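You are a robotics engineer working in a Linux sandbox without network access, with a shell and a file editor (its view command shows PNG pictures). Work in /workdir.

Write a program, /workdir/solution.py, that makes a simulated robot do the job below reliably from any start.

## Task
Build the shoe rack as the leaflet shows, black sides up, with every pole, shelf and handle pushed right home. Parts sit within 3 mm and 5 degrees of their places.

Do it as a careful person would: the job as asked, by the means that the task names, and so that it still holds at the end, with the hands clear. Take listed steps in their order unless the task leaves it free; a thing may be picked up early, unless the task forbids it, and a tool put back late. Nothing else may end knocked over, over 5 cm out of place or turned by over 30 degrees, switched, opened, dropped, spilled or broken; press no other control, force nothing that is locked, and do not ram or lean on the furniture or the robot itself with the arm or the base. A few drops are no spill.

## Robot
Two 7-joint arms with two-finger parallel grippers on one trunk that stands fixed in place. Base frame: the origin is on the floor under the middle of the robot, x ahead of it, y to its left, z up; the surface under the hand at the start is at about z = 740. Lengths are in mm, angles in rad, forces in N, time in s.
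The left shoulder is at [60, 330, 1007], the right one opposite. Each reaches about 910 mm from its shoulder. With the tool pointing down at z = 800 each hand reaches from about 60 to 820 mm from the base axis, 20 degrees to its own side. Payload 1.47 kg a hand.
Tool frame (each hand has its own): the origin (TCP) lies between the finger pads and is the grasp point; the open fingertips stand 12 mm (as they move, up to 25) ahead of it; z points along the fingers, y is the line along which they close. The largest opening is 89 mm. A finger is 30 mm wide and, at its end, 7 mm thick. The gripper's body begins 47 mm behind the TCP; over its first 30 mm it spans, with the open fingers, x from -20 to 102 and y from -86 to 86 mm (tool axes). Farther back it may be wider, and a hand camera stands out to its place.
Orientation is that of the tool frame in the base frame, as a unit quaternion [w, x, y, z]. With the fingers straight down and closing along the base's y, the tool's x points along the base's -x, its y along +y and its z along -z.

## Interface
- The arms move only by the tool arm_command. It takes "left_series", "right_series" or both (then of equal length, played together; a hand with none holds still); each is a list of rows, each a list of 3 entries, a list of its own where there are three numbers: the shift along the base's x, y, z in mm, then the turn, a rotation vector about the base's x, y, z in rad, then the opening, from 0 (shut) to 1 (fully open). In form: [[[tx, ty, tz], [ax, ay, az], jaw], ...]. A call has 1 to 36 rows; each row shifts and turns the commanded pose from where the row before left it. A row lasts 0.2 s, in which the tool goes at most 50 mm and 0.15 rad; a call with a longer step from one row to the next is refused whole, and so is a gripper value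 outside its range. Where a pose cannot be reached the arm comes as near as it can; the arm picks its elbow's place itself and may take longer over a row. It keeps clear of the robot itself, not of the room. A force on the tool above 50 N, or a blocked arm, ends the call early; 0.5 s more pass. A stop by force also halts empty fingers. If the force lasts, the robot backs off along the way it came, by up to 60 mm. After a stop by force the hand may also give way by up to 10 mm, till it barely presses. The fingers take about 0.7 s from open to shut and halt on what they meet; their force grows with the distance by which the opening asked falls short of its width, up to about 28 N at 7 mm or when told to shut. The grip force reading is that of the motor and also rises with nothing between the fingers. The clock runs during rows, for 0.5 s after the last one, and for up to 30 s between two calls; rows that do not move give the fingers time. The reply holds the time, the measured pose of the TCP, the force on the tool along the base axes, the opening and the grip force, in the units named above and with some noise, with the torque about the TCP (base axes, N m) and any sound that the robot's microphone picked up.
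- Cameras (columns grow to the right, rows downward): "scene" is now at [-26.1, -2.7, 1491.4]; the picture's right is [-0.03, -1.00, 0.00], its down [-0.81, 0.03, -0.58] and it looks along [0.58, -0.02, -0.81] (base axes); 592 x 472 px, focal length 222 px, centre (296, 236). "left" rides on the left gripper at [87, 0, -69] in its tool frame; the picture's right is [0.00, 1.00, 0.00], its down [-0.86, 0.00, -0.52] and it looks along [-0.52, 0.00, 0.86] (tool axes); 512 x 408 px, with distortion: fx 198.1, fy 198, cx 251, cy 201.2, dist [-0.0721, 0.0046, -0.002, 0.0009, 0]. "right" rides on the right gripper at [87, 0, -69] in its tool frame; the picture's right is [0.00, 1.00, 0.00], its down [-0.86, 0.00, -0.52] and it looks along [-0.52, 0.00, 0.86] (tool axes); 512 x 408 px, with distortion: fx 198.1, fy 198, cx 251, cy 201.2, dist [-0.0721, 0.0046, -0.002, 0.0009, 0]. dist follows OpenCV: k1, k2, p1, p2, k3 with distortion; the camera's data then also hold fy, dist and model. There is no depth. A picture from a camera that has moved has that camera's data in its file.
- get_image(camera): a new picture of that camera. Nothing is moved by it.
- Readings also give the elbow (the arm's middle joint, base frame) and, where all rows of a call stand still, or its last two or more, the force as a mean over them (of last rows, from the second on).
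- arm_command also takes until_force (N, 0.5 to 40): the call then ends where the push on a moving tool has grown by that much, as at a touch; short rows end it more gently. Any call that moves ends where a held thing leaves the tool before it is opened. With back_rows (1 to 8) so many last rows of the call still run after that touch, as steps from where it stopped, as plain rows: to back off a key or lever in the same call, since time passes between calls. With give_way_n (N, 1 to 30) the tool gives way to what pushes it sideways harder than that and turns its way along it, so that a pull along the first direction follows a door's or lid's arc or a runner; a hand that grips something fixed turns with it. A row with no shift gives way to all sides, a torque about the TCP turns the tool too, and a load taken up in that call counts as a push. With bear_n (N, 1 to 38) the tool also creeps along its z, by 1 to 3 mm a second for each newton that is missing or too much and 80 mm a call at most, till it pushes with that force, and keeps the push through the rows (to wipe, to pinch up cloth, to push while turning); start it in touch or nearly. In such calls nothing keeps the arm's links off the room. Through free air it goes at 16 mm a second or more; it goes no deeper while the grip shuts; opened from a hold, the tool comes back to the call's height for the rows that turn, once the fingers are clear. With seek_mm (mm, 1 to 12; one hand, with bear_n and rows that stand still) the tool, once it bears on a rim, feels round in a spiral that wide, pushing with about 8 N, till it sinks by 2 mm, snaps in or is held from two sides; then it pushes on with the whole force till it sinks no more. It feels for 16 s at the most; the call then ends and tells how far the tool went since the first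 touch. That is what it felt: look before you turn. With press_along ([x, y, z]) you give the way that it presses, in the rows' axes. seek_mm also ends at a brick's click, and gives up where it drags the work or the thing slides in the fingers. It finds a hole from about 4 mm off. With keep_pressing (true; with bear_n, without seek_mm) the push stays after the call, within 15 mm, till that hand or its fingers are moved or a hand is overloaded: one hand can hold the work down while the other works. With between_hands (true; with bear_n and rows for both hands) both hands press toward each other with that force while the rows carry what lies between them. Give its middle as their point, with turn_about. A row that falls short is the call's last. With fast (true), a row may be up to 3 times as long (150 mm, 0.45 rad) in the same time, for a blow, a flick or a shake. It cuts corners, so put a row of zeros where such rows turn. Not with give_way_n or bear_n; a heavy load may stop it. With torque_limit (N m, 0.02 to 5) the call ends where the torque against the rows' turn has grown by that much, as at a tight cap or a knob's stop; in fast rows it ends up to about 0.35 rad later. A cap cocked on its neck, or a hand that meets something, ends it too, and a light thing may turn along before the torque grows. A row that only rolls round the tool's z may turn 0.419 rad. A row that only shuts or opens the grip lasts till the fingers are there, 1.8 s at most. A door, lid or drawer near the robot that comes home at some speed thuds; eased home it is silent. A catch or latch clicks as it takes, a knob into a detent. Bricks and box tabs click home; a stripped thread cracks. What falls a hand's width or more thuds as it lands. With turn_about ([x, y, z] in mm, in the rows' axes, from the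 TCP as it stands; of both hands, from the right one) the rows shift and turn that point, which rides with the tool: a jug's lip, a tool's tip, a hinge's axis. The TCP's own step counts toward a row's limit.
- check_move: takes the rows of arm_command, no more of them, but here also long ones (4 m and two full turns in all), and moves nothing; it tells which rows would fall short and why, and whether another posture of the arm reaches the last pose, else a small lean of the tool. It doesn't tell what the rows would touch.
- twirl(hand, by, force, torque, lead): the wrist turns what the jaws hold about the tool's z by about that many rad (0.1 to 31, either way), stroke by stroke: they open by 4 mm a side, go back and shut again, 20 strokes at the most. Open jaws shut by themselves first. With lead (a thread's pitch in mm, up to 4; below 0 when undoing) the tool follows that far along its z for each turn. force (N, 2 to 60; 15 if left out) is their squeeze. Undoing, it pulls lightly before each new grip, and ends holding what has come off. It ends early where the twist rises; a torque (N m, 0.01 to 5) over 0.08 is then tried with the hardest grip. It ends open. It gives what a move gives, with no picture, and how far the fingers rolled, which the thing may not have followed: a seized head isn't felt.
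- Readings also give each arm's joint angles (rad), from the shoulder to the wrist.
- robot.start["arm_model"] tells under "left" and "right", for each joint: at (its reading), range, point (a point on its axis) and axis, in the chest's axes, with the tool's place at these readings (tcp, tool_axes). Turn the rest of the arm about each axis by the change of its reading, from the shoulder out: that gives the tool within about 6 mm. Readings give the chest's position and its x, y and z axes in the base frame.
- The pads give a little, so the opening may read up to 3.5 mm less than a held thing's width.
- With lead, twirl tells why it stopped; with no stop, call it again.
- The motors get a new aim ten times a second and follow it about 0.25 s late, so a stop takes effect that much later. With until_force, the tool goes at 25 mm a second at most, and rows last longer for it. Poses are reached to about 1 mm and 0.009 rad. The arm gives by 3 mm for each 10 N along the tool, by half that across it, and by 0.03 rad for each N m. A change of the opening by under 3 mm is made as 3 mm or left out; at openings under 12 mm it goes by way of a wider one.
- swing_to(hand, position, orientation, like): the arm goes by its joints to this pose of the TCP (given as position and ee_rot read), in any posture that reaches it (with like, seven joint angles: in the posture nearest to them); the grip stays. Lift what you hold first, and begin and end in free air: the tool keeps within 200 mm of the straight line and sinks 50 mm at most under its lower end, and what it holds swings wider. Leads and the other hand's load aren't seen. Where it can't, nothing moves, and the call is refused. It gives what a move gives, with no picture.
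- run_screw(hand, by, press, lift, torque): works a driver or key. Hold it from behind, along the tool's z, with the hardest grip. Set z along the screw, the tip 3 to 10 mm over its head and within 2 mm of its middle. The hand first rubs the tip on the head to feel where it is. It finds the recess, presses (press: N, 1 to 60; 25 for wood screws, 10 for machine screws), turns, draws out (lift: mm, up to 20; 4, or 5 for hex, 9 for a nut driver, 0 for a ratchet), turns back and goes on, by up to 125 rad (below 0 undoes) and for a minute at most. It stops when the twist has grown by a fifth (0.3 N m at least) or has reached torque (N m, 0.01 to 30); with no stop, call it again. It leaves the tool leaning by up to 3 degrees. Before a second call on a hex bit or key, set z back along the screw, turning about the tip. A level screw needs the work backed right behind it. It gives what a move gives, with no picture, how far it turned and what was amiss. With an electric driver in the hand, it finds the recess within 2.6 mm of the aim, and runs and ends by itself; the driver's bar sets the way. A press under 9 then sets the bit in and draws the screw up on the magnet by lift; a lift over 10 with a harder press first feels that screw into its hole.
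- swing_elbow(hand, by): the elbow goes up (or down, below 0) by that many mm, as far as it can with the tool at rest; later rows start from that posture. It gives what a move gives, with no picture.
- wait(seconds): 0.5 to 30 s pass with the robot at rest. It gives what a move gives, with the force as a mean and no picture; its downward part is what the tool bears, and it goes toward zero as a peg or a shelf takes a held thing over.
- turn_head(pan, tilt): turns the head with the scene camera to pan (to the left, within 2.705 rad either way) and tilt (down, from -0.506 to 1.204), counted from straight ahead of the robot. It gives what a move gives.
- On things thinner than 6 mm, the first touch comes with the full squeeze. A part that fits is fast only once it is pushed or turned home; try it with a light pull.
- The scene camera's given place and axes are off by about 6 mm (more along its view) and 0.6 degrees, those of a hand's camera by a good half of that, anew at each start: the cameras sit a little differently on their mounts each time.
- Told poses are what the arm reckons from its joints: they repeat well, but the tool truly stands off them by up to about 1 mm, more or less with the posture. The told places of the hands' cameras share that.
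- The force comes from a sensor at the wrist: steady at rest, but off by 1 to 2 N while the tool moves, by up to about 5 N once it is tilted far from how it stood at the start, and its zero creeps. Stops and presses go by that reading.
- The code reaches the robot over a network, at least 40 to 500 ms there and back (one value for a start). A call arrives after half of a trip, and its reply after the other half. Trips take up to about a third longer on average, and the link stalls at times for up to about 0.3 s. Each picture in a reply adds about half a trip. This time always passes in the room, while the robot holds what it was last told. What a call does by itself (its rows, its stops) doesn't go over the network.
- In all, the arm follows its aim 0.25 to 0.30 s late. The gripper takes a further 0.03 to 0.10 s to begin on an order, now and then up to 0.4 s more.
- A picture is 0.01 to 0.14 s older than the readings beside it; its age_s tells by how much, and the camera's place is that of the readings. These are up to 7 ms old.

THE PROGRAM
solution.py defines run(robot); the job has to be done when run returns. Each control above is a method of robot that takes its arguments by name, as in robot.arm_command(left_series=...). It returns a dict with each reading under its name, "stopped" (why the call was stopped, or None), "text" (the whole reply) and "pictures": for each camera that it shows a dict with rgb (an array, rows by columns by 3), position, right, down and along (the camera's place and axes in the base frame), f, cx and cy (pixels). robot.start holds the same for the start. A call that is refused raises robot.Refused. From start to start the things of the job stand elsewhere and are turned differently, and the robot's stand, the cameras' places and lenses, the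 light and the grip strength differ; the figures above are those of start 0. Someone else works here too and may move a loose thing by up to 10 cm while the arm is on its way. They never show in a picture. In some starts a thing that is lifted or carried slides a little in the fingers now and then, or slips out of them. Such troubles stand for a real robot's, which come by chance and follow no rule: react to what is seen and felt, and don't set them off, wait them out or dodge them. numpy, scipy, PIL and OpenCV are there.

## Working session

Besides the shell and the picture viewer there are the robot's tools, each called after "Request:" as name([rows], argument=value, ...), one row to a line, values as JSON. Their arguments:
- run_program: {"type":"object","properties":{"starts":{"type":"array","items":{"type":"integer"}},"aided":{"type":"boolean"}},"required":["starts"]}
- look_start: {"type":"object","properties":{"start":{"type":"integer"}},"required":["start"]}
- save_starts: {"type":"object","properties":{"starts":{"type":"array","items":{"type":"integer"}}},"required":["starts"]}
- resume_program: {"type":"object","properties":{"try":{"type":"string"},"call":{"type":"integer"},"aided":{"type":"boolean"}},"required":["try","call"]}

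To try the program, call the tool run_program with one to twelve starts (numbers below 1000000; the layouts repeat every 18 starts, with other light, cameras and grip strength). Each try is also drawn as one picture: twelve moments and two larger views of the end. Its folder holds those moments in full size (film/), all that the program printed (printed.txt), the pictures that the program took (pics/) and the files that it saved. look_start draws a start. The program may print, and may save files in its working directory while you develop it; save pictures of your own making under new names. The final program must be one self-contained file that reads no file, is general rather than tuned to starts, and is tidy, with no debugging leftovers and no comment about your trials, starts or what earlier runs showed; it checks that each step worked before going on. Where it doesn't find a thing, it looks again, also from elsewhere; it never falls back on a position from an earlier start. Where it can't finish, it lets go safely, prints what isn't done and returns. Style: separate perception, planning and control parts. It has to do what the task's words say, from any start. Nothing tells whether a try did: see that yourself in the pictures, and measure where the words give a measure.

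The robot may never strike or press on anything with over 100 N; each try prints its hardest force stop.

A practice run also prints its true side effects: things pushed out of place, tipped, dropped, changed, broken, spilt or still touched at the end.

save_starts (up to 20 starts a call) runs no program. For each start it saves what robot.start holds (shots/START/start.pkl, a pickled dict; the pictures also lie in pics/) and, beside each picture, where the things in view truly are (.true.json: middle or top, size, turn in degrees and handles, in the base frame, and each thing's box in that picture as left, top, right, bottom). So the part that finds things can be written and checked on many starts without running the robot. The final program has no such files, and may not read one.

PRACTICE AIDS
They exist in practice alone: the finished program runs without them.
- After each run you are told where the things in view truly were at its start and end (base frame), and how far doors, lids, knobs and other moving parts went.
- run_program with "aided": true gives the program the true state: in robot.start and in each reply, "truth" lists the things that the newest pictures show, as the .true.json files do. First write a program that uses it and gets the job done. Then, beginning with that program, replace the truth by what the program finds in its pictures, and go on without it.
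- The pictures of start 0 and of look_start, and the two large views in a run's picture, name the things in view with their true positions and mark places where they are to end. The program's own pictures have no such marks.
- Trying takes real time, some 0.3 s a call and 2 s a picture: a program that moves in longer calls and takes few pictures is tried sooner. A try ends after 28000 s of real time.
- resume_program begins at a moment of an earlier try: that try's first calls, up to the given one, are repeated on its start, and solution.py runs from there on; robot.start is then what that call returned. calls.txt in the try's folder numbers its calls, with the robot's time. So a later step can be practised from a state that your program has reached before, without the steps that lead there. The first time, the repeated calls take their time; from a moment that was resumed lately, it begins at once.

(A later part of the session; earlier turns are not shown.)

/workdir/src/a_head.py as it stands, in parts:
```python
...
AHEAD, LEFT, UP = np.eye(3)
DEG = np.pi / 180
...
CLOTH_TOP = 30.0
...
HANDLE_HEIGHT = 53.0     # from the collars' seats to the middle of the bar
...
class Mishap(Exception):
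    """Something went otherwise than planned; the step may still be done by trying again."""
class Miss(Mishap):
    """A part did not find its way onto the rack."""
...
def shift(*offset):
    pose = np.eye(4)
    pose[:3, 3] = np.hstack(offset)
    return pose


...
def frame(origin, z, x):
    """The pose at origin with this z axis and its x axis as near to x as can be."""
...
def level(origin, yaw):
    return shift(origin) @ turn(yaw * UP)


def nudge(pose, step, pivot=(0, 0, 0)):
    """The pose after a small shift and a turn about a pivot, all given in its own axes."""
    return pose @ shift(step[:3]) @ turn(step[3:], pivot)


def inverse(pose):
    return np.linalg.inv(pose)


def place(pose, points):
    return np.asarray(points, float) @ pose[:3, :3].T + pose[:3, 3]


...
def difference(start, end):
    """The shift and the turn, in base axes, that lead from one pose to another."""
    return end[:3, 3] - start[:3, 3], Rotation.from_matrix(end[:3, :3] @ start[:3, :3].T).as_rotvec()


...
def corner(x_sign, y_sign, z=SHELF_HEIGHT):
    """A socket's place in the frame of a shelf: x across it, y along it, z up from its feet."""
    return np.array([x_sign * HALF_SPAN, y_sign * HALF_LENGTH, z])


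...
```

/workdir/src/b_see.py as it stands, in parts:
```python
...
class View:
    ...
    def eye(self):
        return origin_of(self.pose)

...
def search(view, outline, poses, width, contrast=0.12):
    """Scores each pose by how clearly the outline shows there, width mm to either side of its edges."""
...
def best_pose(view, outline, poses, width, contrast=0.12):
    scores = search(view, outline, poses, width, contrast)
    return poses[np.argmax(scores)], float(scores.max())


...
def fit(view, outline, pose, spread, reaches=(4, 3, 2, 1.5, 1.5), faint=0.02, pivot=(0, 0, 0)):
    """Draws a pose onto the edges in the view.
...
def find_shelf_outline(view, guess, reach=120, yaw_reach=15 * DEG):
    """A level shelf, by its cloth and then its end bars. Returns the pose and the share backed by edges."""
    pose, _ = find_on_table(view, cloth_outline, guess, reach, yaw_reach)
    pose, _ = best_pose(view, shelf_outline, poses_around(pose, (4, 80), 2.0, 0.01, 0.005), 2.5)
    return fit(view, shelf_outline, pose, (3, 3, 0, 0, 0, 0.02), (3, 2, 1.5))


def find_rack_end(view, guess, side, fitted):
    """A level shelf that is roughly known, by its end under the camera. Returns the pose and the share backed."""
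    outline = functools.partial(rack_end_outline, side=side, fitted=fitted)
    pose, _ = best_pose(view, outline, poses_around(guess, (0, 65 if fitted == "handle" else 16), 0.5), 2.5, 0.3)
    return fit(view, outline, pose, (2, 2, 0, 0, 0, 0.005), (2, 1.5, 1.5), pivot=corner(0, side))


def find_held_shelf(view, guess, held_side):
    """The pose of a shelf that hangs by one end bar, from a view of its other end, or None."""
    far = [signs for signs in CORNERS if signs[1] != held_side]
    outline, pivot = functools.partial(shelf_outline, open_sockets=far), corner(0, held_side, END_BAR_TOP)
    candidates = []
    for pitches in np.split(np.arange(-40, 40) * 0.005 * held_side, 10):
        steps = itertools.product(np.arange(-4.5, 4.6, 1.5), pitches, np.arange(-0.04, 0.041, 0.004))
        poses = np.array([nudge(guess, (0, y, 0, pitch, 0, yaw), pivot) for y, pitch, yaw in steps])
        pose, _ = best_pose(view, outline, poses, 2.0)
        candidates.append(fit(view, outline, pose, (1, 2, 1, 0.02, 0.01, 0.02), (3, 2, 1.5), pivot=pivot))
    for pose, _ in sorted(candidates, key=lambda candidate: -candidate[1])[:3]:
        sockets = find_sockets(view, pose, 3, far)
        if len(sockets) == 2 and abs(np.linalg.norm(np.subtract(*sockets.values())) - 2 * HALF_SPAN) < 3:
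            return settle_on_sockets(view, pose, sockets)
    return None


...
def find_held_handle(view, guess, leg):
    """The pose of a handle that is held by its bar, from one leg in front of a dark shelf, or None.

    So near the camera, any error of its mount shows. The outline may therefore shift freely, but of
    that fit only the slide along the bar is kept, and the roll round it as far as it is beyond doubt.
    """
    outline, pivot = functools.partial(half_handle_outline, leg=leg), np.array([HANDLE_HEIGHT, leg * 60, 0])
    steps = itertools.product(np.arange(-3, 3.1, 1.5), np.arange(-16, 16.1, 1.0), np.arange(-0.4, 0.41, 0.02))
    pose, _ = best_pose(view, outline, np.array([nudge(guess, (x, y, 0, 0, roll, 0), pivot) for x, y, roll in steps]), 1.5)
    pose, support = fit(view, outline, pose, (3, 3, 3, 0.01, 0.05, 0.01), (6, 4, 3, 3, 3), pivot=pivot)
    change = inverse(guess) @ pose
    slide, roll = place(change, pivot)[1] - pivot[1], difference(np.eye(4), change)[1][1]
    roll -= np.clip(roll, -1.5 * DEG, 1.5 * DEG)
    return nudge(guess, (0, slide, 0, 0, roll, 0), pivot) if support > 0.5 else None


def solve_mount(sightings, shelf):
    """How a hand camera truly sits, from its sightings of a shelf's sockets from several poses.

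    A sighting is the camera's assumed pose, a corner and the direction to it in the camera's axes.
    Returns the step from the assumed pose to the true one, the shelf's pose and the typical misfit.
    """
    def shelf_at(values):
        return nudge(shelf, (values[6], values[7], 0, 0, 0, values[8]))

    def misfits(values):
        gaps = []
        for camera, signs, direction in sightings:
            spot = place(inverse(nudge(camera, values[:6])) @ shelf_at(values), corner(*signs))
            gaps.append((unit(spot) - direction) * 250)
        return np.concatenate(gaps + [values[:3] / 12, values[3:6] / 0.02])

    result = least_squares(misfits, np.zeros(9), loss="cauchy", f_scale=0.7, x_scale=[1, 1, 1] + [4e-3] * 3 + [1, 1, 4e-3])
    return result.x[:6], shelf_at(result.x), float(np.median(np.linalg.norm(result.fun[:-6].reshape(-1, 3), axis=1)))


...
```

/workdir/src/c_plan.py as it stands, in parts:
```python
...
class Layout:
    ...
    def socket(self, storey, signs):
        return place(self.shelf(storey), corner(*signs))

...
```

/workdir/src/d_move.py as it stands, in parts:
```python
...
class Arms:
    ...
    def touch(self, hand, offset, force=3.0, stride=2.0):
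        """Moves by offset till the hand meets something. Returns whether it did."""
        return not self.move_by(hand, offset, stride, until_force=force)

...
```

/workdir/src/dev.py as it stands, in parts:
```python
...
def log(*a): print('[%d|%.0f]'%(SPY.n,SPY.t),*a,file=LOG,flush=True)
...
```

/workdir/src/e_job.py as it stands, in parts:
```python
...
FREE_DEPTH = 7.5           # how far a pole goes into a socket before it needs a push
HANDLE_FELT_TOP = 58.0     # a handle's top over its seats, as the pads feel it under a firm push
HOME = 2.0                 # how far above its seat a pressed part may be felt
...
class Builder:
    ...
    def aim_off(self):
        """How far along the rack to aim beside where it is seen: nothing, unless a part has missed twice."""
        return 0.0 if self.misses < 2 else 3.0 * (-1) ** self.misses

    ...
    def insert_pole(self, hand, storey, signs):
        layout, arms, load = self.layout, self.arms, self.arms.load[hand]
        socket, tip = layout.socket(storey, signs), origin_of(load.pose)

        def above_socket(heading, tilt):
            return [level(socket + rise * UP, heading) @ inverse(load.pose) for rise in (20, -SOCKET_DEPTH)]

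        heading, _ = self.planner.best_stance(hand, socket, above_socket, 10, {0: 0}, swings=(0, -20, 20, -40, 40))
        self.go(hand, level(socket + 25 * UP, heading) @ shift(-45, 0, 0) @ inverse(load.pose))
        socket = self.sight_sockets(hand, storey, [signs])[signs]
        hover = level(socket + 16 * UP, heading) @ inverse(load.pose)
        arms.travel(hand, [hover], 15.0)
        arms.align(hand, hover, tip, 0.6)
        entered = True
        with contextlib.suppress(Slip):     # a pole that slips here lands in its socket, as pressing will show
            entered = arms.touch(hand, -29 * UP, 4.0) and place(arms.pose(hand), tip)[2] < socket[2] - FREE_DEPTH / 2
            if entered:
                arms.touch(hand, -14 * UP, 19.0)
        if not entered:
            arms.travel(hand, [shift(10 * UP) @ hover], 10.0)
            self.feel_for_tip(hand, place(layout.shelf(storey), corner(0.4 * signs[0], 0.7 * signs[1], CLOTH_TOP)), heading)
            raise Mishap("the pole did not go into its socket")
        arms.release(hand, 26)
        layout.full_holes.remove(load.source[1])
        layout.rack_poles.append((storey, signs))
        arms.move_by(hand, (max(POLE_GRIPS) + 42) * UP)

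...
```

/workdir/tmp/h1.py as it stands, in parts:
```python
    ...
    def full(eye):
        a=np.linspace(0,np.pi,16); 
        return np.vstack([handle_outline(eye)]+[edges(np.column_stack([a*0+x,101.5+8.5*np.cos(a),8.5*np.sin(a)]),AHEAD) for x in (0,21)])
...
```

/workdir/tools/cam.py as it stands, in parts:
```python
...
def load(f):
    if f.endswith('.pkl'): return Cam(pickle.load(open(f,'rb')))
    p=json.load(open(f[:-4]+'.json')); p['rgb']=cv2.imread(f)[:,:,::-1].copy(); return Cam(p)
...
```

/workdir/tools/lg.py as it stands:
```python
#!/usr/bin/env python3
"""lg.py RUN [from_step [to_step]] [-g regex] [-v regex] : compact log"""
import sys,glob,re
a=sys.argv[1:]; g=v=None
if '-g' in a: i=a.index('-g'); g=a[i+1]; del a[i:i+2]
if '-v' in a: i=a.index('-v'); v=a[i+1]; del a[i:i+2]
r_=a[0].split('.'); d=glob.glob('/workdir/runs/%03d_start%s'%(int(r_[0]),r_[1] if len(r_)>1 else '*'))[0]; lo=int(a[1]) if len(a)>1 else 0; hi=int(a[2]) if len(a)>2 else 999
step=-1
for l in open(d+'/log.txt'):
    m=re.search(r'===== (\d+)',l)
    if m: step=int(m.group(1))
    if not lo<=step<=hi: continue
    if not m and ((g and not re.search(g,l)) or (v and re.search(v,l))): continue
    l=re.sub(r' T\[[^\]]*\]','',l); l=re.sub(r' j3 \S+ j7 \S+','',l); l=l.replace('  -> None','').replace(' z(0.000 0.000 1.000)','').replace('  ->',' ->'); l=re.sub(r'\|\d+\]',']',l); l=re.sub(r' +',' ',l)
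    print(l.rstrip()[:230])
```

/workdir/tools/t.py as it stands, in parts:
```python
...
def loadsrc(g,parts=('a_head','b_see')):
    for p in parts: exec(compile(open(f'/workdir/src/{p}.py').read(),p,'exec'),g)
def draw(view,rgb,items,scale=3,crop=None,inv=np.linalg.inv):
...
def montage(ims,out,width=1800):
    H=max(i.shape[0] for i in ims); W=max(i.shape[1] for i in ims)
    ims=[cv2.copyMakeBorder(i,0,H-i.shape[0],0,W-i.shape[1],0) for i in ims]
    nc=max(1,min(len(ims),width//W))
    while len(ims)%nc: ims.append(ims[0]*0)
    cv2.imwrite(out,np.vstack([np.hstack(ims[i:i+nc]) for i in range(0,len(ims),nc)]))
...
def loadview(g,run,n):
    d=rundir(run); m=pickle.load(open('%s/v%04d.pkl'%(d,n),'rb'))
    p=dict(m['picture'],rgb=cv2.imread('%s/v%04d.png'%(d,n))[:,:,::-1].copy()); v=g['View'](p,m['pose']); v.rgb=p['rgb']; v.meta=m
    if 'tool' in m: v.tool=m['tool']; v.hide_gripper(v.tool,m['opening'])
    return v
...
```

```bash
cd /workdir; tools/lg.py 64.76 17 17 -g 'view|HELD|find_h|EXC|grip' | head -70; tools/lg.py 64.94 18 18 -g 'view|find_|EXC|track' | head -20
```

```text
[577] ===== 17 left handle
[581] grip -> 25.900 left at <299.5 389.3 1179.2 y13.67 z(0.004 0.002 -1.000)> F[-0.2 0.3 0.1] o25.9 sw24
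[587] view 587 left
[587] find_handle -> <269.5 97.7 748.5 y-4.08>
[589] view 589 left
[596] grip -> 14.900 left at <319.4 101.9 769.3 y85.95 z(0.205 -0.010 -0.979)> F[ 0.4 -0.2 0.2] o14.9 sw-0
[601] grip -> 60.000 right at <407.5 -244.4 1316.9 y13.77 z(0.328 0.079 -0.941)> F[0.4 0.2 0.4] o60.0 sw-2
[602] view 602 right
[602] HELD handle truth-belief [0.9 0.1 0.3] tilt 92 yaw -6.0
[603] grip -> 0.000 right at <407.5 -244.4 1316.9 y13.77 z(0.328 0.079 -0.941)> F[0.6 0.4 0.4] o0.0 sw-2
[612] view 612 left
[612] HELD handle truth-belief [-0.3 0.1 0.3] tilt 102 yaw -152.0
[616] view 616 left
[616] HELD handle truth-belief [ 0.9 -0.1 0.1] tilt 50 yaw 91.0
[616] find_held_handle
[618] EXC Mishap('the handle was not seen in the hand')
[618] ===== 17 left handle
[623] grip -> 60.000 right at <403.9 -243.3 1315.9 y14.27 z(0.335 0.082 -0.939)> F[ 0.6 -0.2 0. ] o60.0 sw-4
[624] view 624 right
[624] HELD handle truth-belief [ 0.6 -0.1 0.2] tilt 50 yaw 91.0
[625] grip -> 0.000 right at <403.9 -243.3 1315.9 y14.27 z(0.335 0.082 -0.939)> F[ 0.5 -0.3 0.2] o0.0 sw-4
[634] view 634 left
[634] HELD handle truth-belief [0.1 0. 0.3] tilt 102 yaw -152.0
[637] view 637 left
[637] HELD handle truth-belief [ 0.5 -0.1 0.3] tilt 50 yaw 90.0
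[637] find_held_handle
[639] EXC Mishap('the handle was not seen in the hand')
[639] ===== 17 left handle
[644] grip -> 60.000 right at <402.8 -243.9 1315.4 y14.18 z(0.325 0.086 -0.942)> F[ 0.8 -0.1 0.4] o60.0 sw-4
[645] view 645 right
[645] HELD handle truth-belief [ 0.5 -0.1 0.3] tilt 50 yaw 90.0
[646] grip -> 0.000 right at <402.8 -243.9 1315.4 y14.18 z(0.325 0.086 -0.942)> F[ 0.9 -0.5 0. ] o0.0 sw-4
[656] view 656 left
[656] HELD handle truth-belief [ 0. -0.1 0.7] tilt 102 yaw -152.0
[659] view 659 left
[659] HELD handle truth-belief [-0.1 -0.7 -0.2] tilt 50 yaw 90.0
[659] find_held_handle
[661] EXC Mishap('the handle was not seen in the hand')
[661] ===== 17 left handle
[666] grip -> 60.500 right at <403.3 -243.4 1316.5 y14.34 z(0.331 0.085 -0.940)> F[0.7 0.1 0.4] o60.5 sw-5
[667] view 667 right
[667] HELD handle truth-belief [-0.2 -0.3 -0. ] tilt 50 yaw 90.0
[668] grip -> 0.000 right at <403.3 -243.4 1316.5 y14.34 z(0.331 0.085 -0.940)> F[ 0.7 -0.3 0.2] o0.0 sw-5
[677] view 677 left
[677] HELD handle truth-belief [-0.1 -0.9 -0.2] tilt 102 yaw -151.0
[680] view 680 left
[680] HELD handle truth-belief [0.3 0.2 1.1] tilt 50 yaw 91.0
[680] find_held_handle
[682] EXC Mishap('the handle was not seen in the hand')
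[682] ===== 17 left handle
[687] grip -> 60.000 right at <402.9 -242.2 1317.0 y14.61 z(0.334 0.084 -0.939)> F[ 0.4 -0.4 0.2] o60.0 sw-6
[688] view 688 right
[688] HELD handle truth-belief [ 0.1 -0.6 0.3] tilt 50 yaw 91.0
[689] grip -> 0.000 right at <402.9 -242.2 1317.0 y14.61 z(0.334 0.084 -0.939)> F[ 0.6 -0.4 0.6] o0.0 sw-6
[698] view 698 left
[698] HELD handle truth-belief [-0.1 -0.3 -0.3] tilt 102 yaw -151.0
[702] view 702 left
[702] HELD handle truth-belief [0.3 0.3 0.7] tilt 50 yaw 90.0
[702] find_held_handle -> <403.8 98.8 1172.0 y-89.79 z(0.002 0.666 0.746)>
[725] grip -> 29.500 left at <494.4 176.4 1175.3 y0.48 z(0.008 -0.978 0.208)> F[-3. 0.6 -2.5] o29.5 sw-1 other [ 0.3 0. 15.5]
[729] grip -> 0.000 left at <493.3 233.9 1160.5 y0.52 z(0.011 -0.978 0.207)> F[-2.6 0.8 -2.3] o0.0 sw-5
[679] ===== 18 right handle
[688] view 688 right
[688] find_on_table -> (<256.2 -156.2 748.5 y4.76>, 0.713)
[688] find_handle -> <256.2 -156.2 748.5 y4.76>
[690] view 690 right
[703] view 703 left
[703] find_on_table -> (<485.8 41.5 1082.0 y0.54>, 0.653)
[703] find_shelf_outline -> (<485.8 41.1 1082.0 y0.56>, 0.344)
[703] find_rack_end -> (<486.4 -14.8 1082.0 y0.47>, 0.447)
[703] EXC Mishap('the rack was not found')
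[703] ===== 18 right handle
[707] view 707 left
[707] find_on_table -> (<487.3 -74.0 1082.0 y0.45>, 0.656)
[707] find_shelf_outline -> (<487.3 -85.6 1082.0 y0.43>, 0.349)
[707] find_rack_end -> (<486.9 -45.1 1082.0 y0.38>, 0.933)
[707] track_rack -> 1.232
[719] view 719 right
[719] find_sockets -> {(-1, -1):[ 384.9 -250.2 1128. ], (1, -1):[ 589. -247.8 1128. ]}
[723] view 723 right
[723] find_held_handle -> <405.8 -197.6 1178.2 y90.76 z(0.006 -0.636 0.771)>
```

```bash
cd /workdir; cat > tmp/hh.py <<'EOF'
import sys; sys.path.insert(0,'/workdir/tools')
from t import *
G={}; loadsrc(G); globals().update({k:v for k,v in G.items() if not k.startswith('__')})
V=loadview(G,'64.76',702); Hs=frame((403.8,98.8,1172.0),(0.002,0.666,0.746),(0,-0.746,0.666))
ims=[]
for n in (616,702):
    v=loadview(G,'64.76',n); ims.append(draw(v,v.rgb,[],2)[::-1,::-1])
montage(ims,'tmp/m.png',2100)
EOF
python3 tmp/hh.py
```

```text
(no output)
```

View /workdir/tmp/m.png

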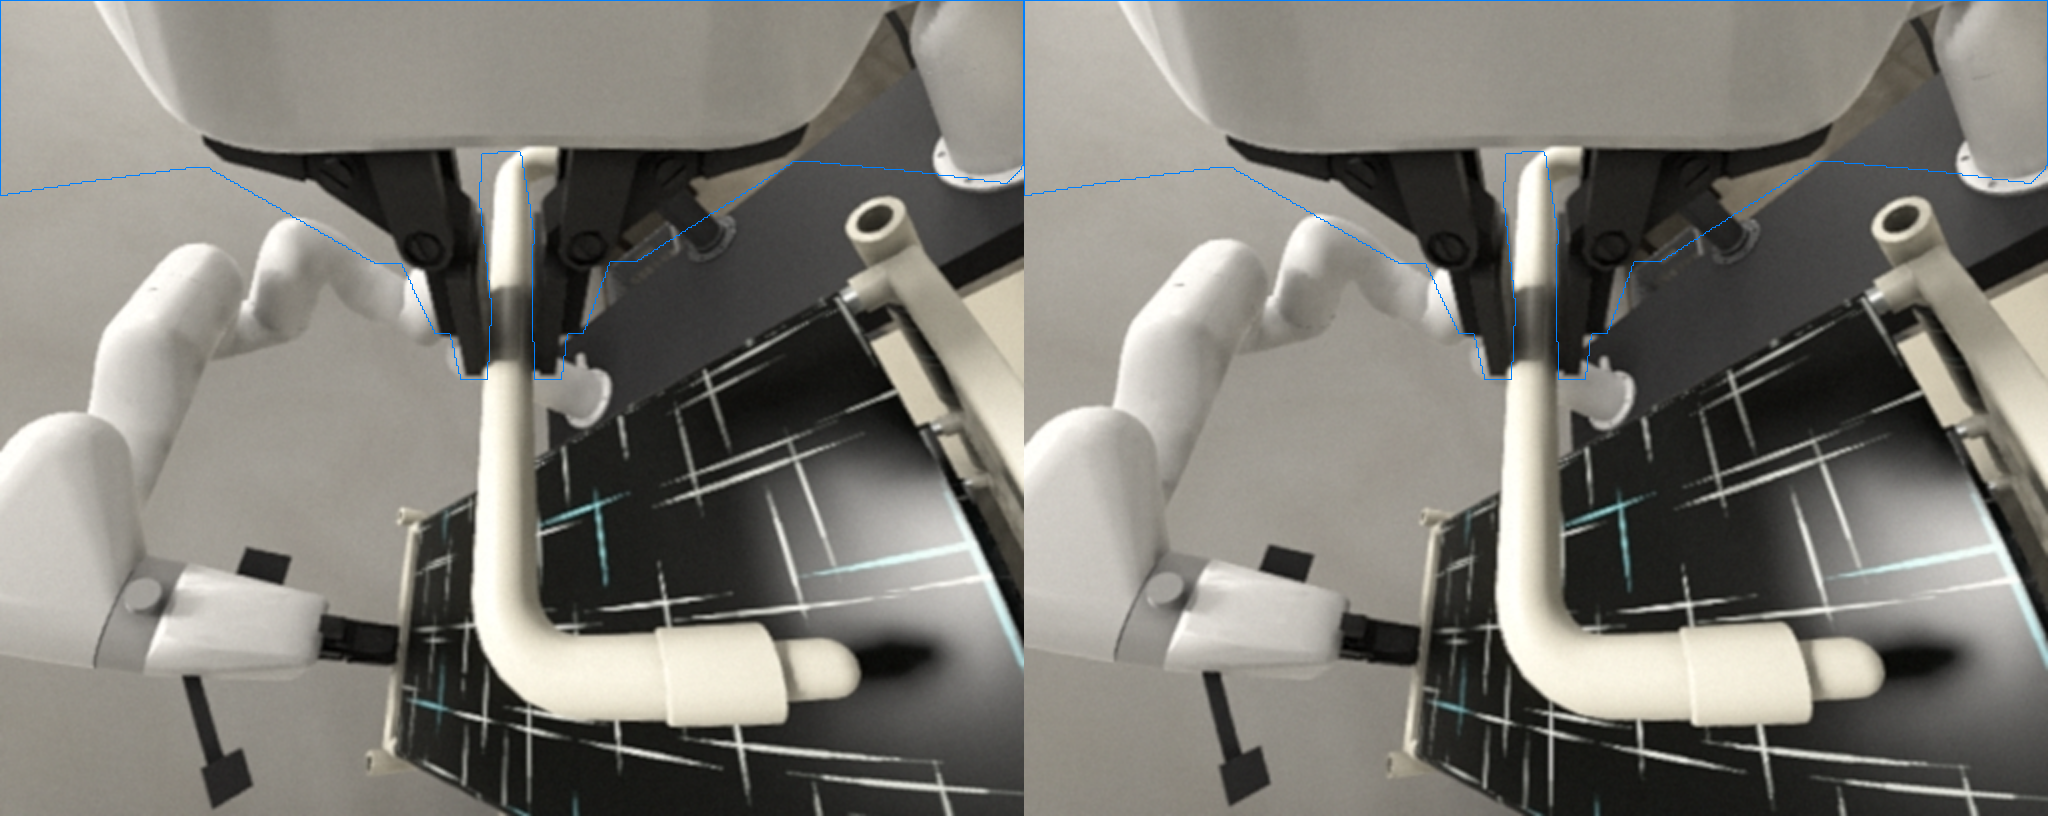

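```bash
cd /workdir; cat > tmp/hh.py <<'EOF'
import sys; sys.path.insert(0,'/workdir/tools')
from t import *
G={}; loadsrc(G); globals().update({k:v for k,v in G.items() if not k.startswith('__')})
np.set_printoptions(precision=2,suppress=True)
V=loadview(G,'64.76',702); Hs=frame((403.8,98.8,1172.0),(0.002,0.666,0.746),(0.003,-0.746,0.666)); L=inverse(V.tool)@Hs
ims=[]; leg=1
for n in (616,637,702):
    view=loadview(G,'64.76',n); guess=view.tool@L
    outline, pivot = functools.partial(half_handle_outline, leg=leg), np.array([HANDLE_HEIGHT, leg * 60, 0])
    steps = itertools.product(np.arange(-3, 3.1, 1.5), np.arange(-16, 16.1, 1.0), np.arange(-0.4, 0.41, 0.02))
    pose, sc = best_pose(view, outline, np.array([nudge(guess, (x, y, 0, 0, roll, 0), pivot) for x, y, roll in steps]), 1.5)
    p2, support = fit(view, outline, pose, (3, 3, 3, 0.01, 0.05, 0.01), (6, 4, 3, 3, 3), pivot=pivot)
    print(n,sc,support,difference(np.eye(4),inverse(guess)@pose),difference(np.eye(4),inverse(guess)@p2))
    ims.append(draw(view,view.rgb,[(outline,pose),(outline,p2)],4,(60,20,300,240))[::-1,::-1])
montage(ims[:2],'tmp/m.png',2100)
EOF
python3 tmp/hh.py
```

```text
616 0.770062267780304 0.4828070104122162 (array([  6.4 ,   1.  , -18.67]), array([-0.  , -0.36, -0.  ])) (array([  6.11,   0.08, -20.5 ]), array([-0.  , -0.45,  0.  ]))
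637 0.7702589631080627 0.4494841992855072 (array([  6.4 ,   1.  , -18.67]), array([ 0.  , -0.36, -0.  ])) (array([  5.93,   0.13, -20.39]), array([-0.  , -0.46, -0.  ]))
702 0.7687010765075684 0.7509122490882874 (array([ 0.04,  1.  , -2.12]), array([ 0.  , -0.04, -0.  ])) (array([ 0.9 ,  0.26, -0.01]), array([ 0.  , -0.03, -0.01]))
```

View /workdir/tmp/m.png

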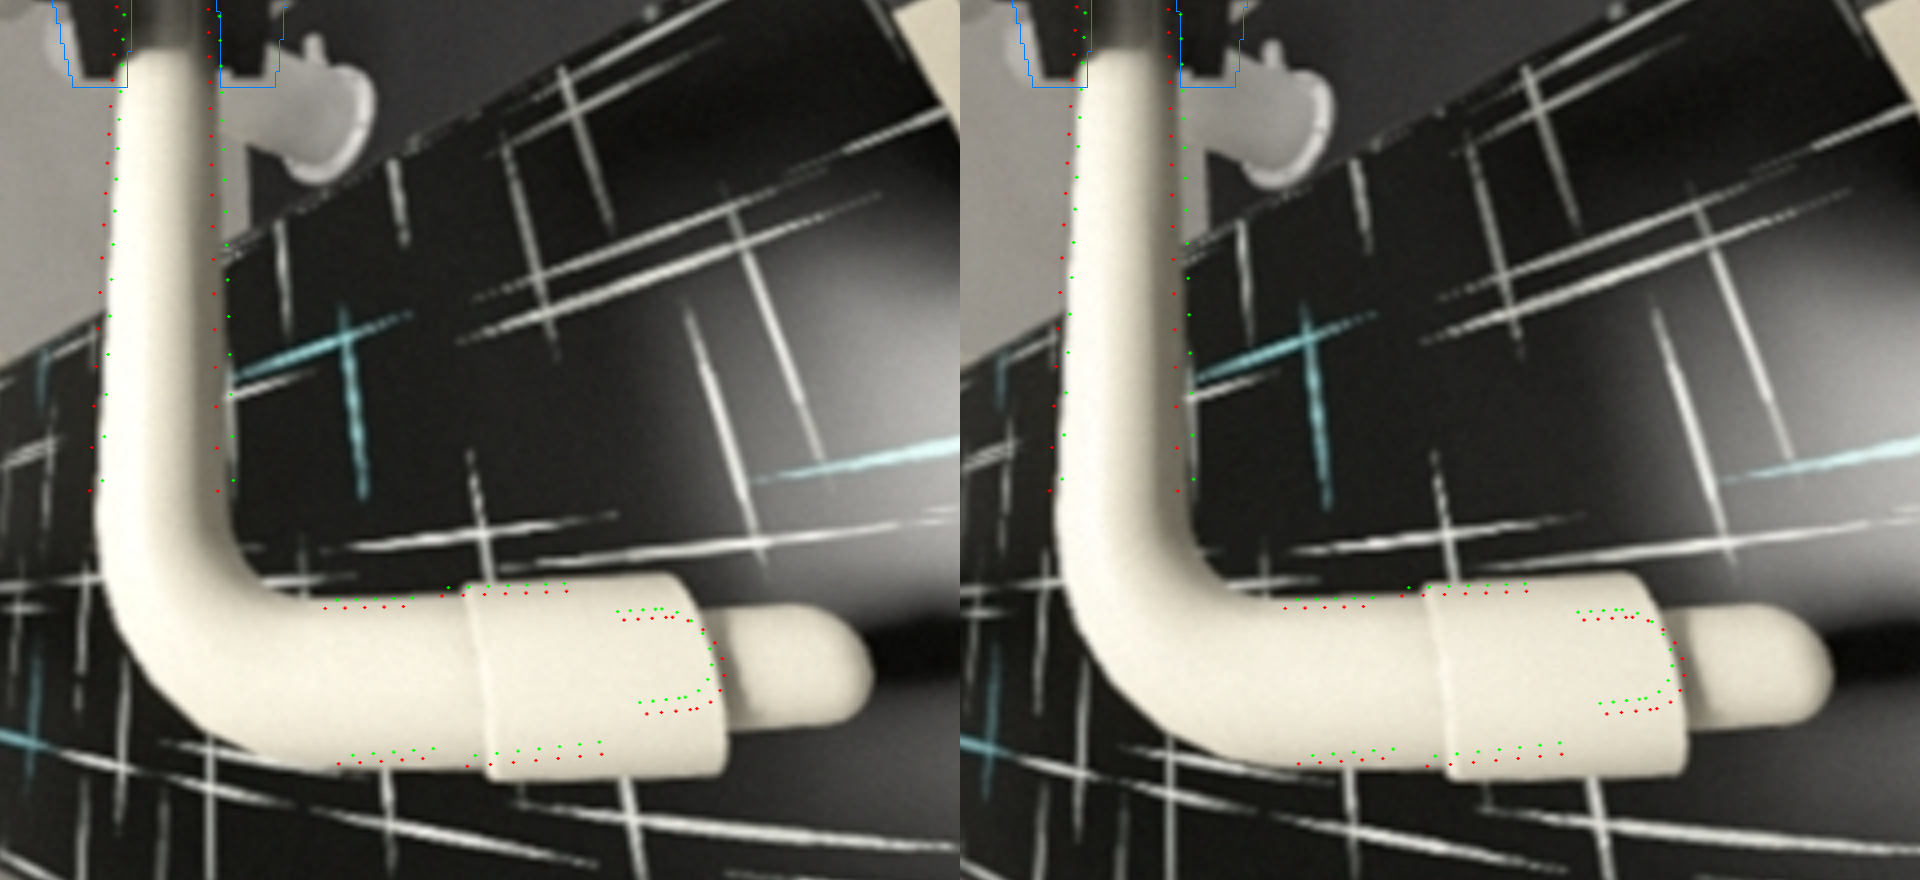

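```bash
cd /workdir; python3 - <<'EOF'
p='src/b_see.py'; s=open(p).read()
a=s.index("    steps = itertools.product(np.arange(-3, 3.1, 1.5), np.arange(-16, 16.1, 1.0)"); b=s.index("    change = inverse(guess) @ pose\n")
s=s[:a]+'''    candidates = []
    for rolls in np.split(np.arange(-21, 21) * 0.02, 7):
        steps = itertools.product(np.arange(-3, 3.1, 1.5), np.arange(-16, 16.1, 1.0), rolls)
        pose, _ = best_pose(view, outline, np.array([nudge(guess, (x, y, 0, 0, roll, 0), pivot) for x, y, roll in steps]), 1.5)
        candidates.append(fit(view, outline, pose, (3, 3, 3, 0.01, 0.05, 0.01), (6, 4, 3, 3, 3), pivot=pivot))
    pose, support = max(candidates, key=lambda candidate: candidate[1])
'''+s[b:]
open(p,'w').write(s)
EOF
cat > tmp/hh2.py <<'EOF'
import sys,re; sys.path.insert(0,'/workdir/tools')
from t import *
from multiprocessing import Pool
G={}; loadsrc(G); globals().update({k:v for k,v in G.items() if not k.startswith('__')})
np.set_printoptions(precision=2,suppress=True,linewidth=200)
def job(a):
    run,n,vals=a; v=loadview(G,run,n); leg=1 if v.meta['name']=='left' else -1
    z=np.array(vals[4:]); h=np.array([np.cos(vals[3]*DEG),np.sin(vals[3]*DEG),0]); x=h-UP*(h@z)/z[2]
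    guess=frame(vals[:3],z,x); res=[]; f0=G['fit']
    def spy(*a,**k): r=f0(*a,**k); res.append(r); return r
    G['fit']=spy; r=G['find_held_handle'](v,guess,leg); G['fit']=f0
    rolls=[difference(np.eye(4),inverse(guess)@p)[1][1]/DEG for p,_ in res]; b=int(np.argmax([s for _,s in res]))
    return run,n,round(res[b][1],2),round(rolls[b],1),round(max([s for (_,s),r in zip(res,rolls) if abs(r-rolls[b])>4]+[0]),2)
J=[]
for d in sorted(glob.glob('runs/05[3-5]_*')+glob.glob('runs/064_*')+glob.glob('runs/04[5-9]_*')+glob.glob('runs/05[0-2]_*')):
    try: L=open(d+'/log.txt').read()
    except: continue
    for m in re.finditer(r'\[(\d+)\|\d+\] find_held_handle +-> <(\S+) (\S+) (\S+) y(\S+) z\((\S+) (\S+) (\S+)\)',L):
        J.append(('%d.%s'%(int(d[5:8]),d.split('start')[1]),int(m[1]),[float(x) for x in m.groups()[1:]]))
J.append(('64.76',616,[403.8,98.8,1172.0,-89.79,0.002,0.666,0.746]))
with Pool(2) as P: R=P.map(job,J)
print(len(R)); A=np.array([r[2:] for r in R]); print(np.percentile(A,[0,5,50,95,100],axis=0))
for r in R:
    if r[2]<0.7 or abs(r[3])>3 or r[2]-r[4]<0.15: print(r)
EOF
time OMP_NUM_THREADS=1 python3 tmp/hh2.py
```

```text
110
[[  0.66 -13.8    0.37]
 [  0.74  -2.06   0.41]
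 [  0.8    0.05   0.49]
 [  0.86   1.45   0.63]
 [  0.86   2.3    0.77]]
('46.40', 593, 0.68, np.float64(0.5), 0.47)
('50.61', 795, 0.78, np.float64(-13.3), 0.63)
('50.61', 853, 0.79, np.float64(-13.8), 0.69)
('50.61', 908, 0.78, np.float64(-13.2), 0.69)
('64.112', 619, 0.79, np.float64(-2.5), 0.77)
('64.94', 723, 0.66, np.float64(0.0), 0.44)
('64.76', 616, 0.74, np.float64(2.3), 0.72)
real	0m14.634s
user	0m26.594s
sys	0m0.574s
```

```bash
cd /workdir; tools/lg.py 50.61 17 18 -g 'HELD|find_held|EXC' | head -30
```

```text
[632] ===== 17 left handle
[657] HELD handle truth-belief [-0.4 -0.5 0.5] tilt 92 yaw -2.0
[667] HELD handle truth-belief [-0.5 0.1 -0.4] tilt 94 yaw -173.0
[671] HELD handle truth-belief [-0.4 0.2 -0.2] tilt 50 yaw 87.0
[671] find_held_handle -> <401.7 138.1 1176.1 y-92.35 z(0.030 0.661 0.750)>
[727] ===== 18 right handle
[747] HELD handle truth-belief [267.6 474. 115.8] tilt 0 yaw 88.0
[760] HELD handle truth-belief [104.5 505.8 -60.4] tilt 0 yaw 88.0
[764] HELD handle truth-belief [ 91.6 327.7 -40.8] tilt 0 yaw 88.0
[764] find_held_handle -> <392.9 -160.8 1174.7 y88.15 z(-0.025 -0.642 0.766)>
[773] EXC Miss('the handle did not go into its sockets')
[773] ===== 18 right handle
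[782] HELD handle truth-belief [208.4 664.3 -13.2] tilt 0 yaw 88.0
[792] HELD handle truth-belief [105. 505.9 -59.4] tilt 0 yaw 88.0
[795] HELD handle truth-belief [ 90.5 328.5 -40.7] tilt 0 yaw 88.0
[795] find_held_handle -> <394.3 -166.0 1182.4 y88.25 z(-0.024 -0.498 0.867)>
[804] EXC Miss('the handle did not go into its sockets')
[804] ===== 18 right handle
[812] HELD handle truth-belief [206.6 663.8 -17.2] tilt 0 yaw 88.0
[823] HELD handle truth-belief [106.3 504. -64.1] tilt 0 yaw 88.0
[826] HELD handle truth-belief [ 90.8 326. -40.3] tilt 0 yaw 88.0
[826] find_held_handle -> <395.0 -148.4 1165.9 y87.69 z(-0.030 -0.798 0.601)>
[834] EXC Miss('the handle did not go into its sockets')
[834] ===== 18 right handle
[842] HELD handle truth-belief [206.5 663.3 -11.4] tilt 0 yaw 88.0
[850] HELD handle truth-belief [102.6 505.5 -58.2] tilt 0 yaw 88.0
[853] HELD handle truth-belief [ 90.6 329.7 -40.9] tilt 0 yaw 88.0
[853] find_held_handle -> <394.8 -167.9 1183.9 y87.46 z(-0.016 -0.473 0.881)>
[863] EXC Miss('the handle did not go into its sockets')
[863] ===== 18 right handle
```

```bash
cd /workdir; python3 - <<'EOF'
p='src/b_see.py'; s=open(p).read()
a=s.index("    candidates = []\n    for rolls in np.split"); b=s.index("def solve_mount")
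s=s[:a]+'''    fits = []
    for rolls in np.split(np.arange(-21, 21) * 0.02, 7):
        steps = itertools.product(np.arange(-3, 3.1, 1.5), np.arange(-16, 16.1, 1.0), rolls)
        pose, _ = best_pose(view, outline, np.array([nudge(guess, (x, y, 0, 0, roll, 0), pivot) for x, y, roll in steps]), 1.5)
        pose, support = fit(view, outline, pose, (3, 3, 3, 0.01, 0.05, 0.01), (6, 4, 3, 3, 3), pivot=pivot)
        change = inverse(guess) @ pose
        fits.append((support, place(change, pivot)[1] - pivot[1], difference(np.eye(4), change)[1][1]))
    support, slide, roll = max(fits, key=lambda found: found[0] - abs(found[2]) / 2)
    roll -= np.clip(roll, -1.5 * DEG, 1.5 * DEG)
    return nudge(guess, (0, slide, 0, 0, roll, 0), pivot) if support > 0.55 else None


'''+s[b:]
s=s.replace('(0, 65 if fitted == "handle" else 16)','(0, 140 if fitted == "handle" else 16)')
open(p,'w').write(s)
p='src/e_job.py'; s=open(p).read()
s=s.replace('''        hover = level(socket + 16 * UP, heading) @ inverse(load.pose)
''','''        hover = level(socket + 16 * UP, heading) @ shift(self.aim_off(), 0, 0) @ inverse(load.pose)
''')
s=s.replace('''            entered = arms.touch(hand, -29 * UP, 4.0) and place(arms.pose(hand), tip)[2] < socket[2] - FREE_DEPTH / 2
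''','''            arms.touch(hand, -29 * UP, 4.0)
            entered = place(arms.pose(hand), tip)[2] < socket[2] - FREE_DEPTH / 2
''')
s=s.replace('''corner(0.4 * signs[0], 0.7 * signs[1], CLOTH_TOP)), heading)
            raise Mishap(''','''corner(0.4 * signs[0], 0.7 * signs[1], CLOTH_FELT_TOP)), heading)
            raise Miss(''')
s=s.replace('''HANDLE_FELT_TOP = 58.0 ''','''CLOTH_FELT_TOP = 32.0      # where a light touch on a shelf's cloth ends
HANDLE_FELT_TOP = 58.0 ''')
s=s.replace('"""How far along the rack to aim beside where it is seen: nothing, unless a part has missed twice."""','"""How far to aim beside the place that is seen: nothing, unless a part has missed twice."""')
open(p,'w').write(s)
EOF
cat > tmp/re2.py <<'EOF'
import sys,re; sys.path.insert(0,'/workdir/tools')
from t import *
from multiprocessing import Pool
G={}; loadsrc(G); globals().update({k:v for k,v in G.items() if not k.startswith('__')})
np.set_printoptions(precision=2,suppress=True,linewidth=200)
def job(a):
    run,n=a; v=loadview(G,run,n); side=1 if v.meta['name']=='left' else -1
    t=[t for t in v.meta['truth'] if t['name'].endswith('shelf') and t['centre'][2]>1090][0]
    T=level(np.array(t['centre'])-23*UP,((t['yaw']+180)%180-90)*DEG)
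    out=[]
    for dy in (-60,0,60):
        p,_=find_shelf_outline(v,T@shift(0,dy,0)); p,s=find_rack_end(v,p,side,'handle'); out+=[np.linalg.norm((place(p,corner(0,side))-place(T,corner(0,side)))),s]
    return run,n,np.array(out)
J=[]
for d in sorted(glob.glob('runs/05[3-5]_*')+glob.glob('runs/064_*')):
    L=open(d+'/log.txt').read()
    if '===== 18' not in L: continue
    for m in re.finditer(r'\[(\d+)\|\d+\] view \d+ left',L[L.index('===== 18'):]): J.append(('%d.%s'%(int(d[5:8]),d.split('start')[1]),int(m[1])))
with Pool(2) as P: R=P.map(job,J)
A=np.array([r[2] for r in R]); print(len(R)); print(np.percentile(A,[0,5,50,95,100],axis=0))
EOF
time OMP_NUM_THREADS=1 python3 tmp/re2.py
```

```text
22
[[ 0.42  0.76  0.42  0.76  0.42  0.31]
 [ 0.59  0.78  0.59  0.78  0.59  0.46]
 [ 1.05  0.85  1.08  0.85  1.24  0.85]
 [ 2.85  0.93  2.85  0.93 26.35  0.93]
 [ 2.97  0.94  2.97  0.94 29.97  0.94]]
real	0m6.775s
user	0m11.363s
sys	0m0.530s
```

```bash
cd /workdir; python3 - <<'EOF'
import glob,re
seen=set(); full=set()
for d in sorted(glob.glob('runs/*_start*')):
    try: L=open(d+'/log.txt').read().split('\n')
    except: continue
    st=int(d.split('start')[1]); step=''
    for i,l in enumerate(L):
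        if '=====' in l:
            step=l.split('=====')[1].strip()
            if step.startswith('18'): full.add(st)
        if 'EXC Slip' in l or ('left the' in l and '>>' in l):
            key=(st,step)
            if key in seen: continue
            seen.add(key)
            prev=[x for x in L[max(0,i-6):i] if re.search(r'\] (grip|travel|route|touch|align|press)',x)]
            print(d[5:],step,'|',' ; '.join(re.sub(r'\[\d+\|\d+\] ','',p)[:42] for p in prev[-2:]))
print(len(full))
EOF
```

```text
020_start0 9 shelf 2 | grip  -> 14.000 left at <264.8 458.5 785.7 ; grip  -> 14.000 left at <263.9 458.7 861.0
036_start13 7 right panel on shelf 1 | align  -> None right at <586.5 -295.7 875. ; grip  -> 1.600 right at <586.5 -295.7 875.
036_start13 9 shelf 2 | travel  -> None right at <423.7 -224.7 113 ; grip  -> 60.100 right at <423.6 -224.8 113
038_start13 3 trial | 
038_start13 7 trial | 
038_start3 7 trial | 
039_start13 4 trial | 
042_start16 16 shelf 3 | touch  -> True right at <323.9 -478.1 783. ; grip  -> 16.100 right at <324.1 -478.2 783
042_start9 7 right panel on shelf 1 | align  -> None right at <526.4 -315.5 874. ; grip  -> 1.700 right at <526.6 -315.5 874.
045_start43 14 right panel on shelf 2 | align  -> None right at <512.0 -339.4 875. ; grip  -> 1.700 right at <512.0 -339.4 875.
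045_start51 7 right panel on shelf 1 | align  -> None right at <500.0 -184.4 874. ; grip  -> 1.600 right at <499.0 -184.6 874.
045_start51 15 left panel on shelf 2 | align  -> None left at <512.4 408.2 875.0  ; grip  -> 1.600 left at <512.4 408.1 874.8 
046_start53 17 left handle | touch  -> True left at <539.4 104.8 1183.2 ; press  -> (1176.432, 38.500) left at <539.
046_start63 9 shelf 2 | touch  -> True left at <269.7 404.6 787.5  ; grip  -> 13.200 left at <269.7 404.7 787.6
046_start63 18 right handle | align  -> None right at <490.6 -295.4 1197 ; touch  -> True right at <490.6 -295.1 1183
048_start58 8 left panel on shelf 1 | align  -> None left at <494.4 239.8 874.6  ; grip  -> 1.700 left at <494.4 239.8 874.6 
048_start61 7 right panel on shelf 1 | align  -> None right at <506.0 -289.8 874. ; grip  -> 1.500 right at <506.1 -289.8 874.
048_start61 18 right handle | route [(384, -291, 1228)] gap 78 stretch 5
053_start73 16 shelf 3 | touch  -> True right at <326.3 -512.5 782. ; grip  -> 16.000 right at <326.3 -512.3 782
053_start74 8 left panel on shelf 1 | align  -> None left at <476.7 186.3 875.1  ; grip  -> 1.500 left at <476.7 186.2 875.2 
053_start75 7 right panel on shelf 1 | grip  -> 1.700 right at <532.3 -240.3 874. ; route [(472, -209, 1068)] gap 35 stretch 4
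053_start79 16 shelf 3 | touch  -> True right at <279.3 -494.8 782. ; grip  -> 16.100 right at <279.4 -495.2 782
053_start81 7 right panel on shelf 1 | align  -> None right at <527.2 -313.9 875. ; grip  -> 1.500 right at <527.1 -313.9 875.
053_start82 8 left panel on shelf 1 | grip  -> 1.600 left at <524.2 239.0 875.3  ; route [(525, 239, 1069), (481, 228, 1069),
054_start92 7 right panel on shelf 1 | align  -> None right at <492.3 -334.1 874. ; grip  -> 1.500 right at <492.5 -333.2 874.
055_start100 9 shelf 2 | touch  -> True left at <240.6 470.0 786.2  ; grip  -> 13.700 left at <240.6 470.2 786.5
055_start104 9 shelf 2 | touch  -> True left at <268.3 554.4 782.9  ; grip  -> 15.800 left at <268.6 554.8 783.0
055_start105 14 right panel on shelf 2 | align  -> None right at <500.0 -235.5 875. ; grip  -> 1.500 right at <499.9 -235.4 875.
055_start107 9 shelf 2 | 
055_start99 9 shelf 2 | touch  -> True left at <269.3 404.9 787.0  ; grip  -> 12.800 left at <270.5 404.7 787.3
064_start108 14 right panel on shelf 2 | align  -> None right at <470.3 -348.4 875. ; grip  -> 1.700 right at <469.1 -348.3 875.
064_start113 7 right panel on shelf 1 | align  -> None right at <479.8 -286.8 874. ; grip  -> 1.600 right at <479.8 -287.8 874.
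064_start113 9 shelf 2 | touch  -> True left at <268.7 454.1 785.2  ; grip  -> 14.100 left at <268.5 454.2 785.5
61
```

```bash
cd /workdir; for d in runs/054_* runs/055_*; do grep -h DROP $d/printed.txt | sed "s|^|${d:5} |" | cut -c1-200; done
```

```text
054_start84 DROP right 0 1 3 end [ 496.1 -139.6] [([486.0, -170.0, 811.0], -95.0, 11)]
054_start84 DROP left 0 4 7 end [501.6 266.3] [([516.0, 284.0, 800.0], -88.0, 17)]
054_start85 DROP right 0 6 10 end [ 496.1 -232.7] [([473.0, -254.0, 795.0], -82.0, 34)]
054_start85 DROP left 0 2 3 end [521.5 172.5] [([484.0, 191.0, 801.0], -97.0, 14)]
054_start86 DROP right 0 1 3 end [ 461.5 -122. ] [([463.0, -151.0, 810.0], -98.0, 14)]
054_start86 DROP left 0 1 4 end [517.2 280.1] [([504.0, 308.0, 803.0], -97.0, 19)]
054_start87 DROP right 0 2 4 end [ 464.8 -103.8] [([488.0, -125.0, 799.0], -96.0, 24)]
054_start87 DROP left 0 5 8 end [470.9 302.1] [([464.0, 329.0, 810.0], -90.0, 16)]
054_start88 DROP right 0 0 3 end [ 480.4 -222.9] []
054_start88 DROP left 0 1 7 end [477.4 183.1] []
054_start89 DROP right 0 1 4 end [ 530.5 -320.4] [([577.0, -350.0, 808.0], -92.0, 24)]
054_start89 DROP left 0 6 8 end [533.1  85.5] [([548.0, 104.0, 804.0], -86.0, 19)]
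054_start90 DROP right 0 6 7 end [ 458.8 -240.5] [([458.0, -269.0, 810.0], -90.0, 14)]
054_start90 DROP left 0 0 4 end [463.5 165.4] [([514.0, 224.0, 774.0], -148.0, 88)]
054_start91 DROP right 0 2 5 end [ 534.8 -210.1] [([562.0, -261.0, 800.0], -84.0, 0)]
054_start91 DROP left 0 2 7 end [525.  195.8] []
054_start92 DROP right 0 0 7 end [ 494.5 -276.8] []
054_start92 DROP left 0 4 7 end [508.8 129. ] [([522.0, 153.0, 808.0], -91.0, 21)]
054_start94 DROP right 0 2 3 end [ 485.2 -249.3] []
054_start94 DROP left 0 1 3 end [484.5 156.7] [([537.0, 180.0, 799.0], -86.0, 21)]
054_start95 DROP right 0 3 7 end [ 489.5 -222.1] []
054_start95 DROP left 0 7 9 end [485.7 183.9] [([453.0, 213.0, 800.0], -93.0, 0)]
054_start97 DROP right 0 7 8 end [ 466.7 -217. ] [([494.0, -246.0, 804.0], -90.0, 17)]
054_start97 DROP left 0 1 3 end [489.  188.4] [([501.0, 222.0, 811.0], -94.0, 10)]
055_start100 DROP right 1 4 8 end [ 481.8 -223.9] [([613.0, -276.0, 788.0], -73.0, 57)]
055_start100 DROP left 1 7 8 end [477.3 182.1] [([404.0, 200.0, 809.0], -90.0, 11)]
055_start101 DROP right 1 3 8 end [ 475.6 -337.6] []
055_start101 DROP left 1 3 8 end [475.9  68.4] []
055_start102 DROP right 1 0 8 end [ 496.3 -138.7] []
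055_start102 DROP left 1 5 8 end [499.  267.3] [([500.0, 338.0, 772.0], 179.0, 90)]
055_start103 DROP right 1 8 14 end [ 499.9 -235.4] [([427.0, -457.0, 777.0], -90.0, 88)]
055_start103 DROP left 1 5 8 end [522.7 169.9] [([509.0, 190.0, 800.0], -91.0, 0)]
055_start104 DROP right 1 3 8 end [ 463.4 -121.8] [([545.0, -183.0, 798.0], -92.0, 45)]
055_start104 DROP left 1 6 8 end [515.1 280.9] [([606.0, 296.0, 800.0], -95.0, 0)]
055_start105 DROP right 1 6 8 end [ 464.6 -103.6] [([469.0, -211.0, 773.0], 178.0, 90)]
055_start105 DROP left 1 1 8 end [470.8 302.4] [([497.0, 353.0, 798.0], -90.0, 50)]
055_start106 DROP right 1 0 7 end [ 482.1 -224.2] []
055_start106 DROP left 1 6 8 end [480.1 181.7] [([618.0, 198.0, 806.0], -92.0, 10)]
055_start99 DROP right 1 5 8 end [ 484.3 -275.5] []
055_start99 DROP left 1 7 8 end [479.  130.5] [([528.0, 205.0, 773.0], 4.0, 90)]
```

```bash
cd /workdir; cat > tmp/dropset.py <<'EOF'
import sys,re; sys.path.insert(0,'/workdir/tools')
from t import *
def dropcases():
    C=[]
    for d in sorted(glob.glob('/workdir/runs/05[45]_*')):
        run='%d.%s'%(int(d.split('/')[-1][:3]),d.split('start')[1]); L=open(d+'/log.txt').read().split('\n')
        for i,l in enumerate(L):
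            if '] DROP' in l:
                vs=[(int(m[1]),m[2]) for x in L[i:] if (m:=re.search(r'\] view (\d+) (\w+)',x))][:6]
                hand=vs[0][1]; st=pickle.load(open(d+'/drop_%s.pkl'%hand,'rb'))
                C.append(dict(run=run,hand=hand,views=[v[0] for v in vs],state=st,storey=int(l.split('DROP')[1].split()[0])))
    return C
EOF
cat > tmp/d1.py <<'EOF'
import sys; sys.path.insert(0,'/workdir/tmp')
from dropset import *
G={}; loadsrc(G)
C=dropcases(); ims=[]
for k in map(int,sys.argv[1:]):
    c=C[k]; print(k,c['run'],c['hand'])
    for n in c['views']:
        v=loadview(G,c['run'],n); ims.append(cv2.resize(v.rgb[::-1,::-1,::-1][110:],None,fx=1.2,fy=1.2))
montage(ims,'tmp/m.png',1900)
EOF
python3 tmp/d1.py 2 3
```

```text
2 54.85 right
3 54.85 left
```

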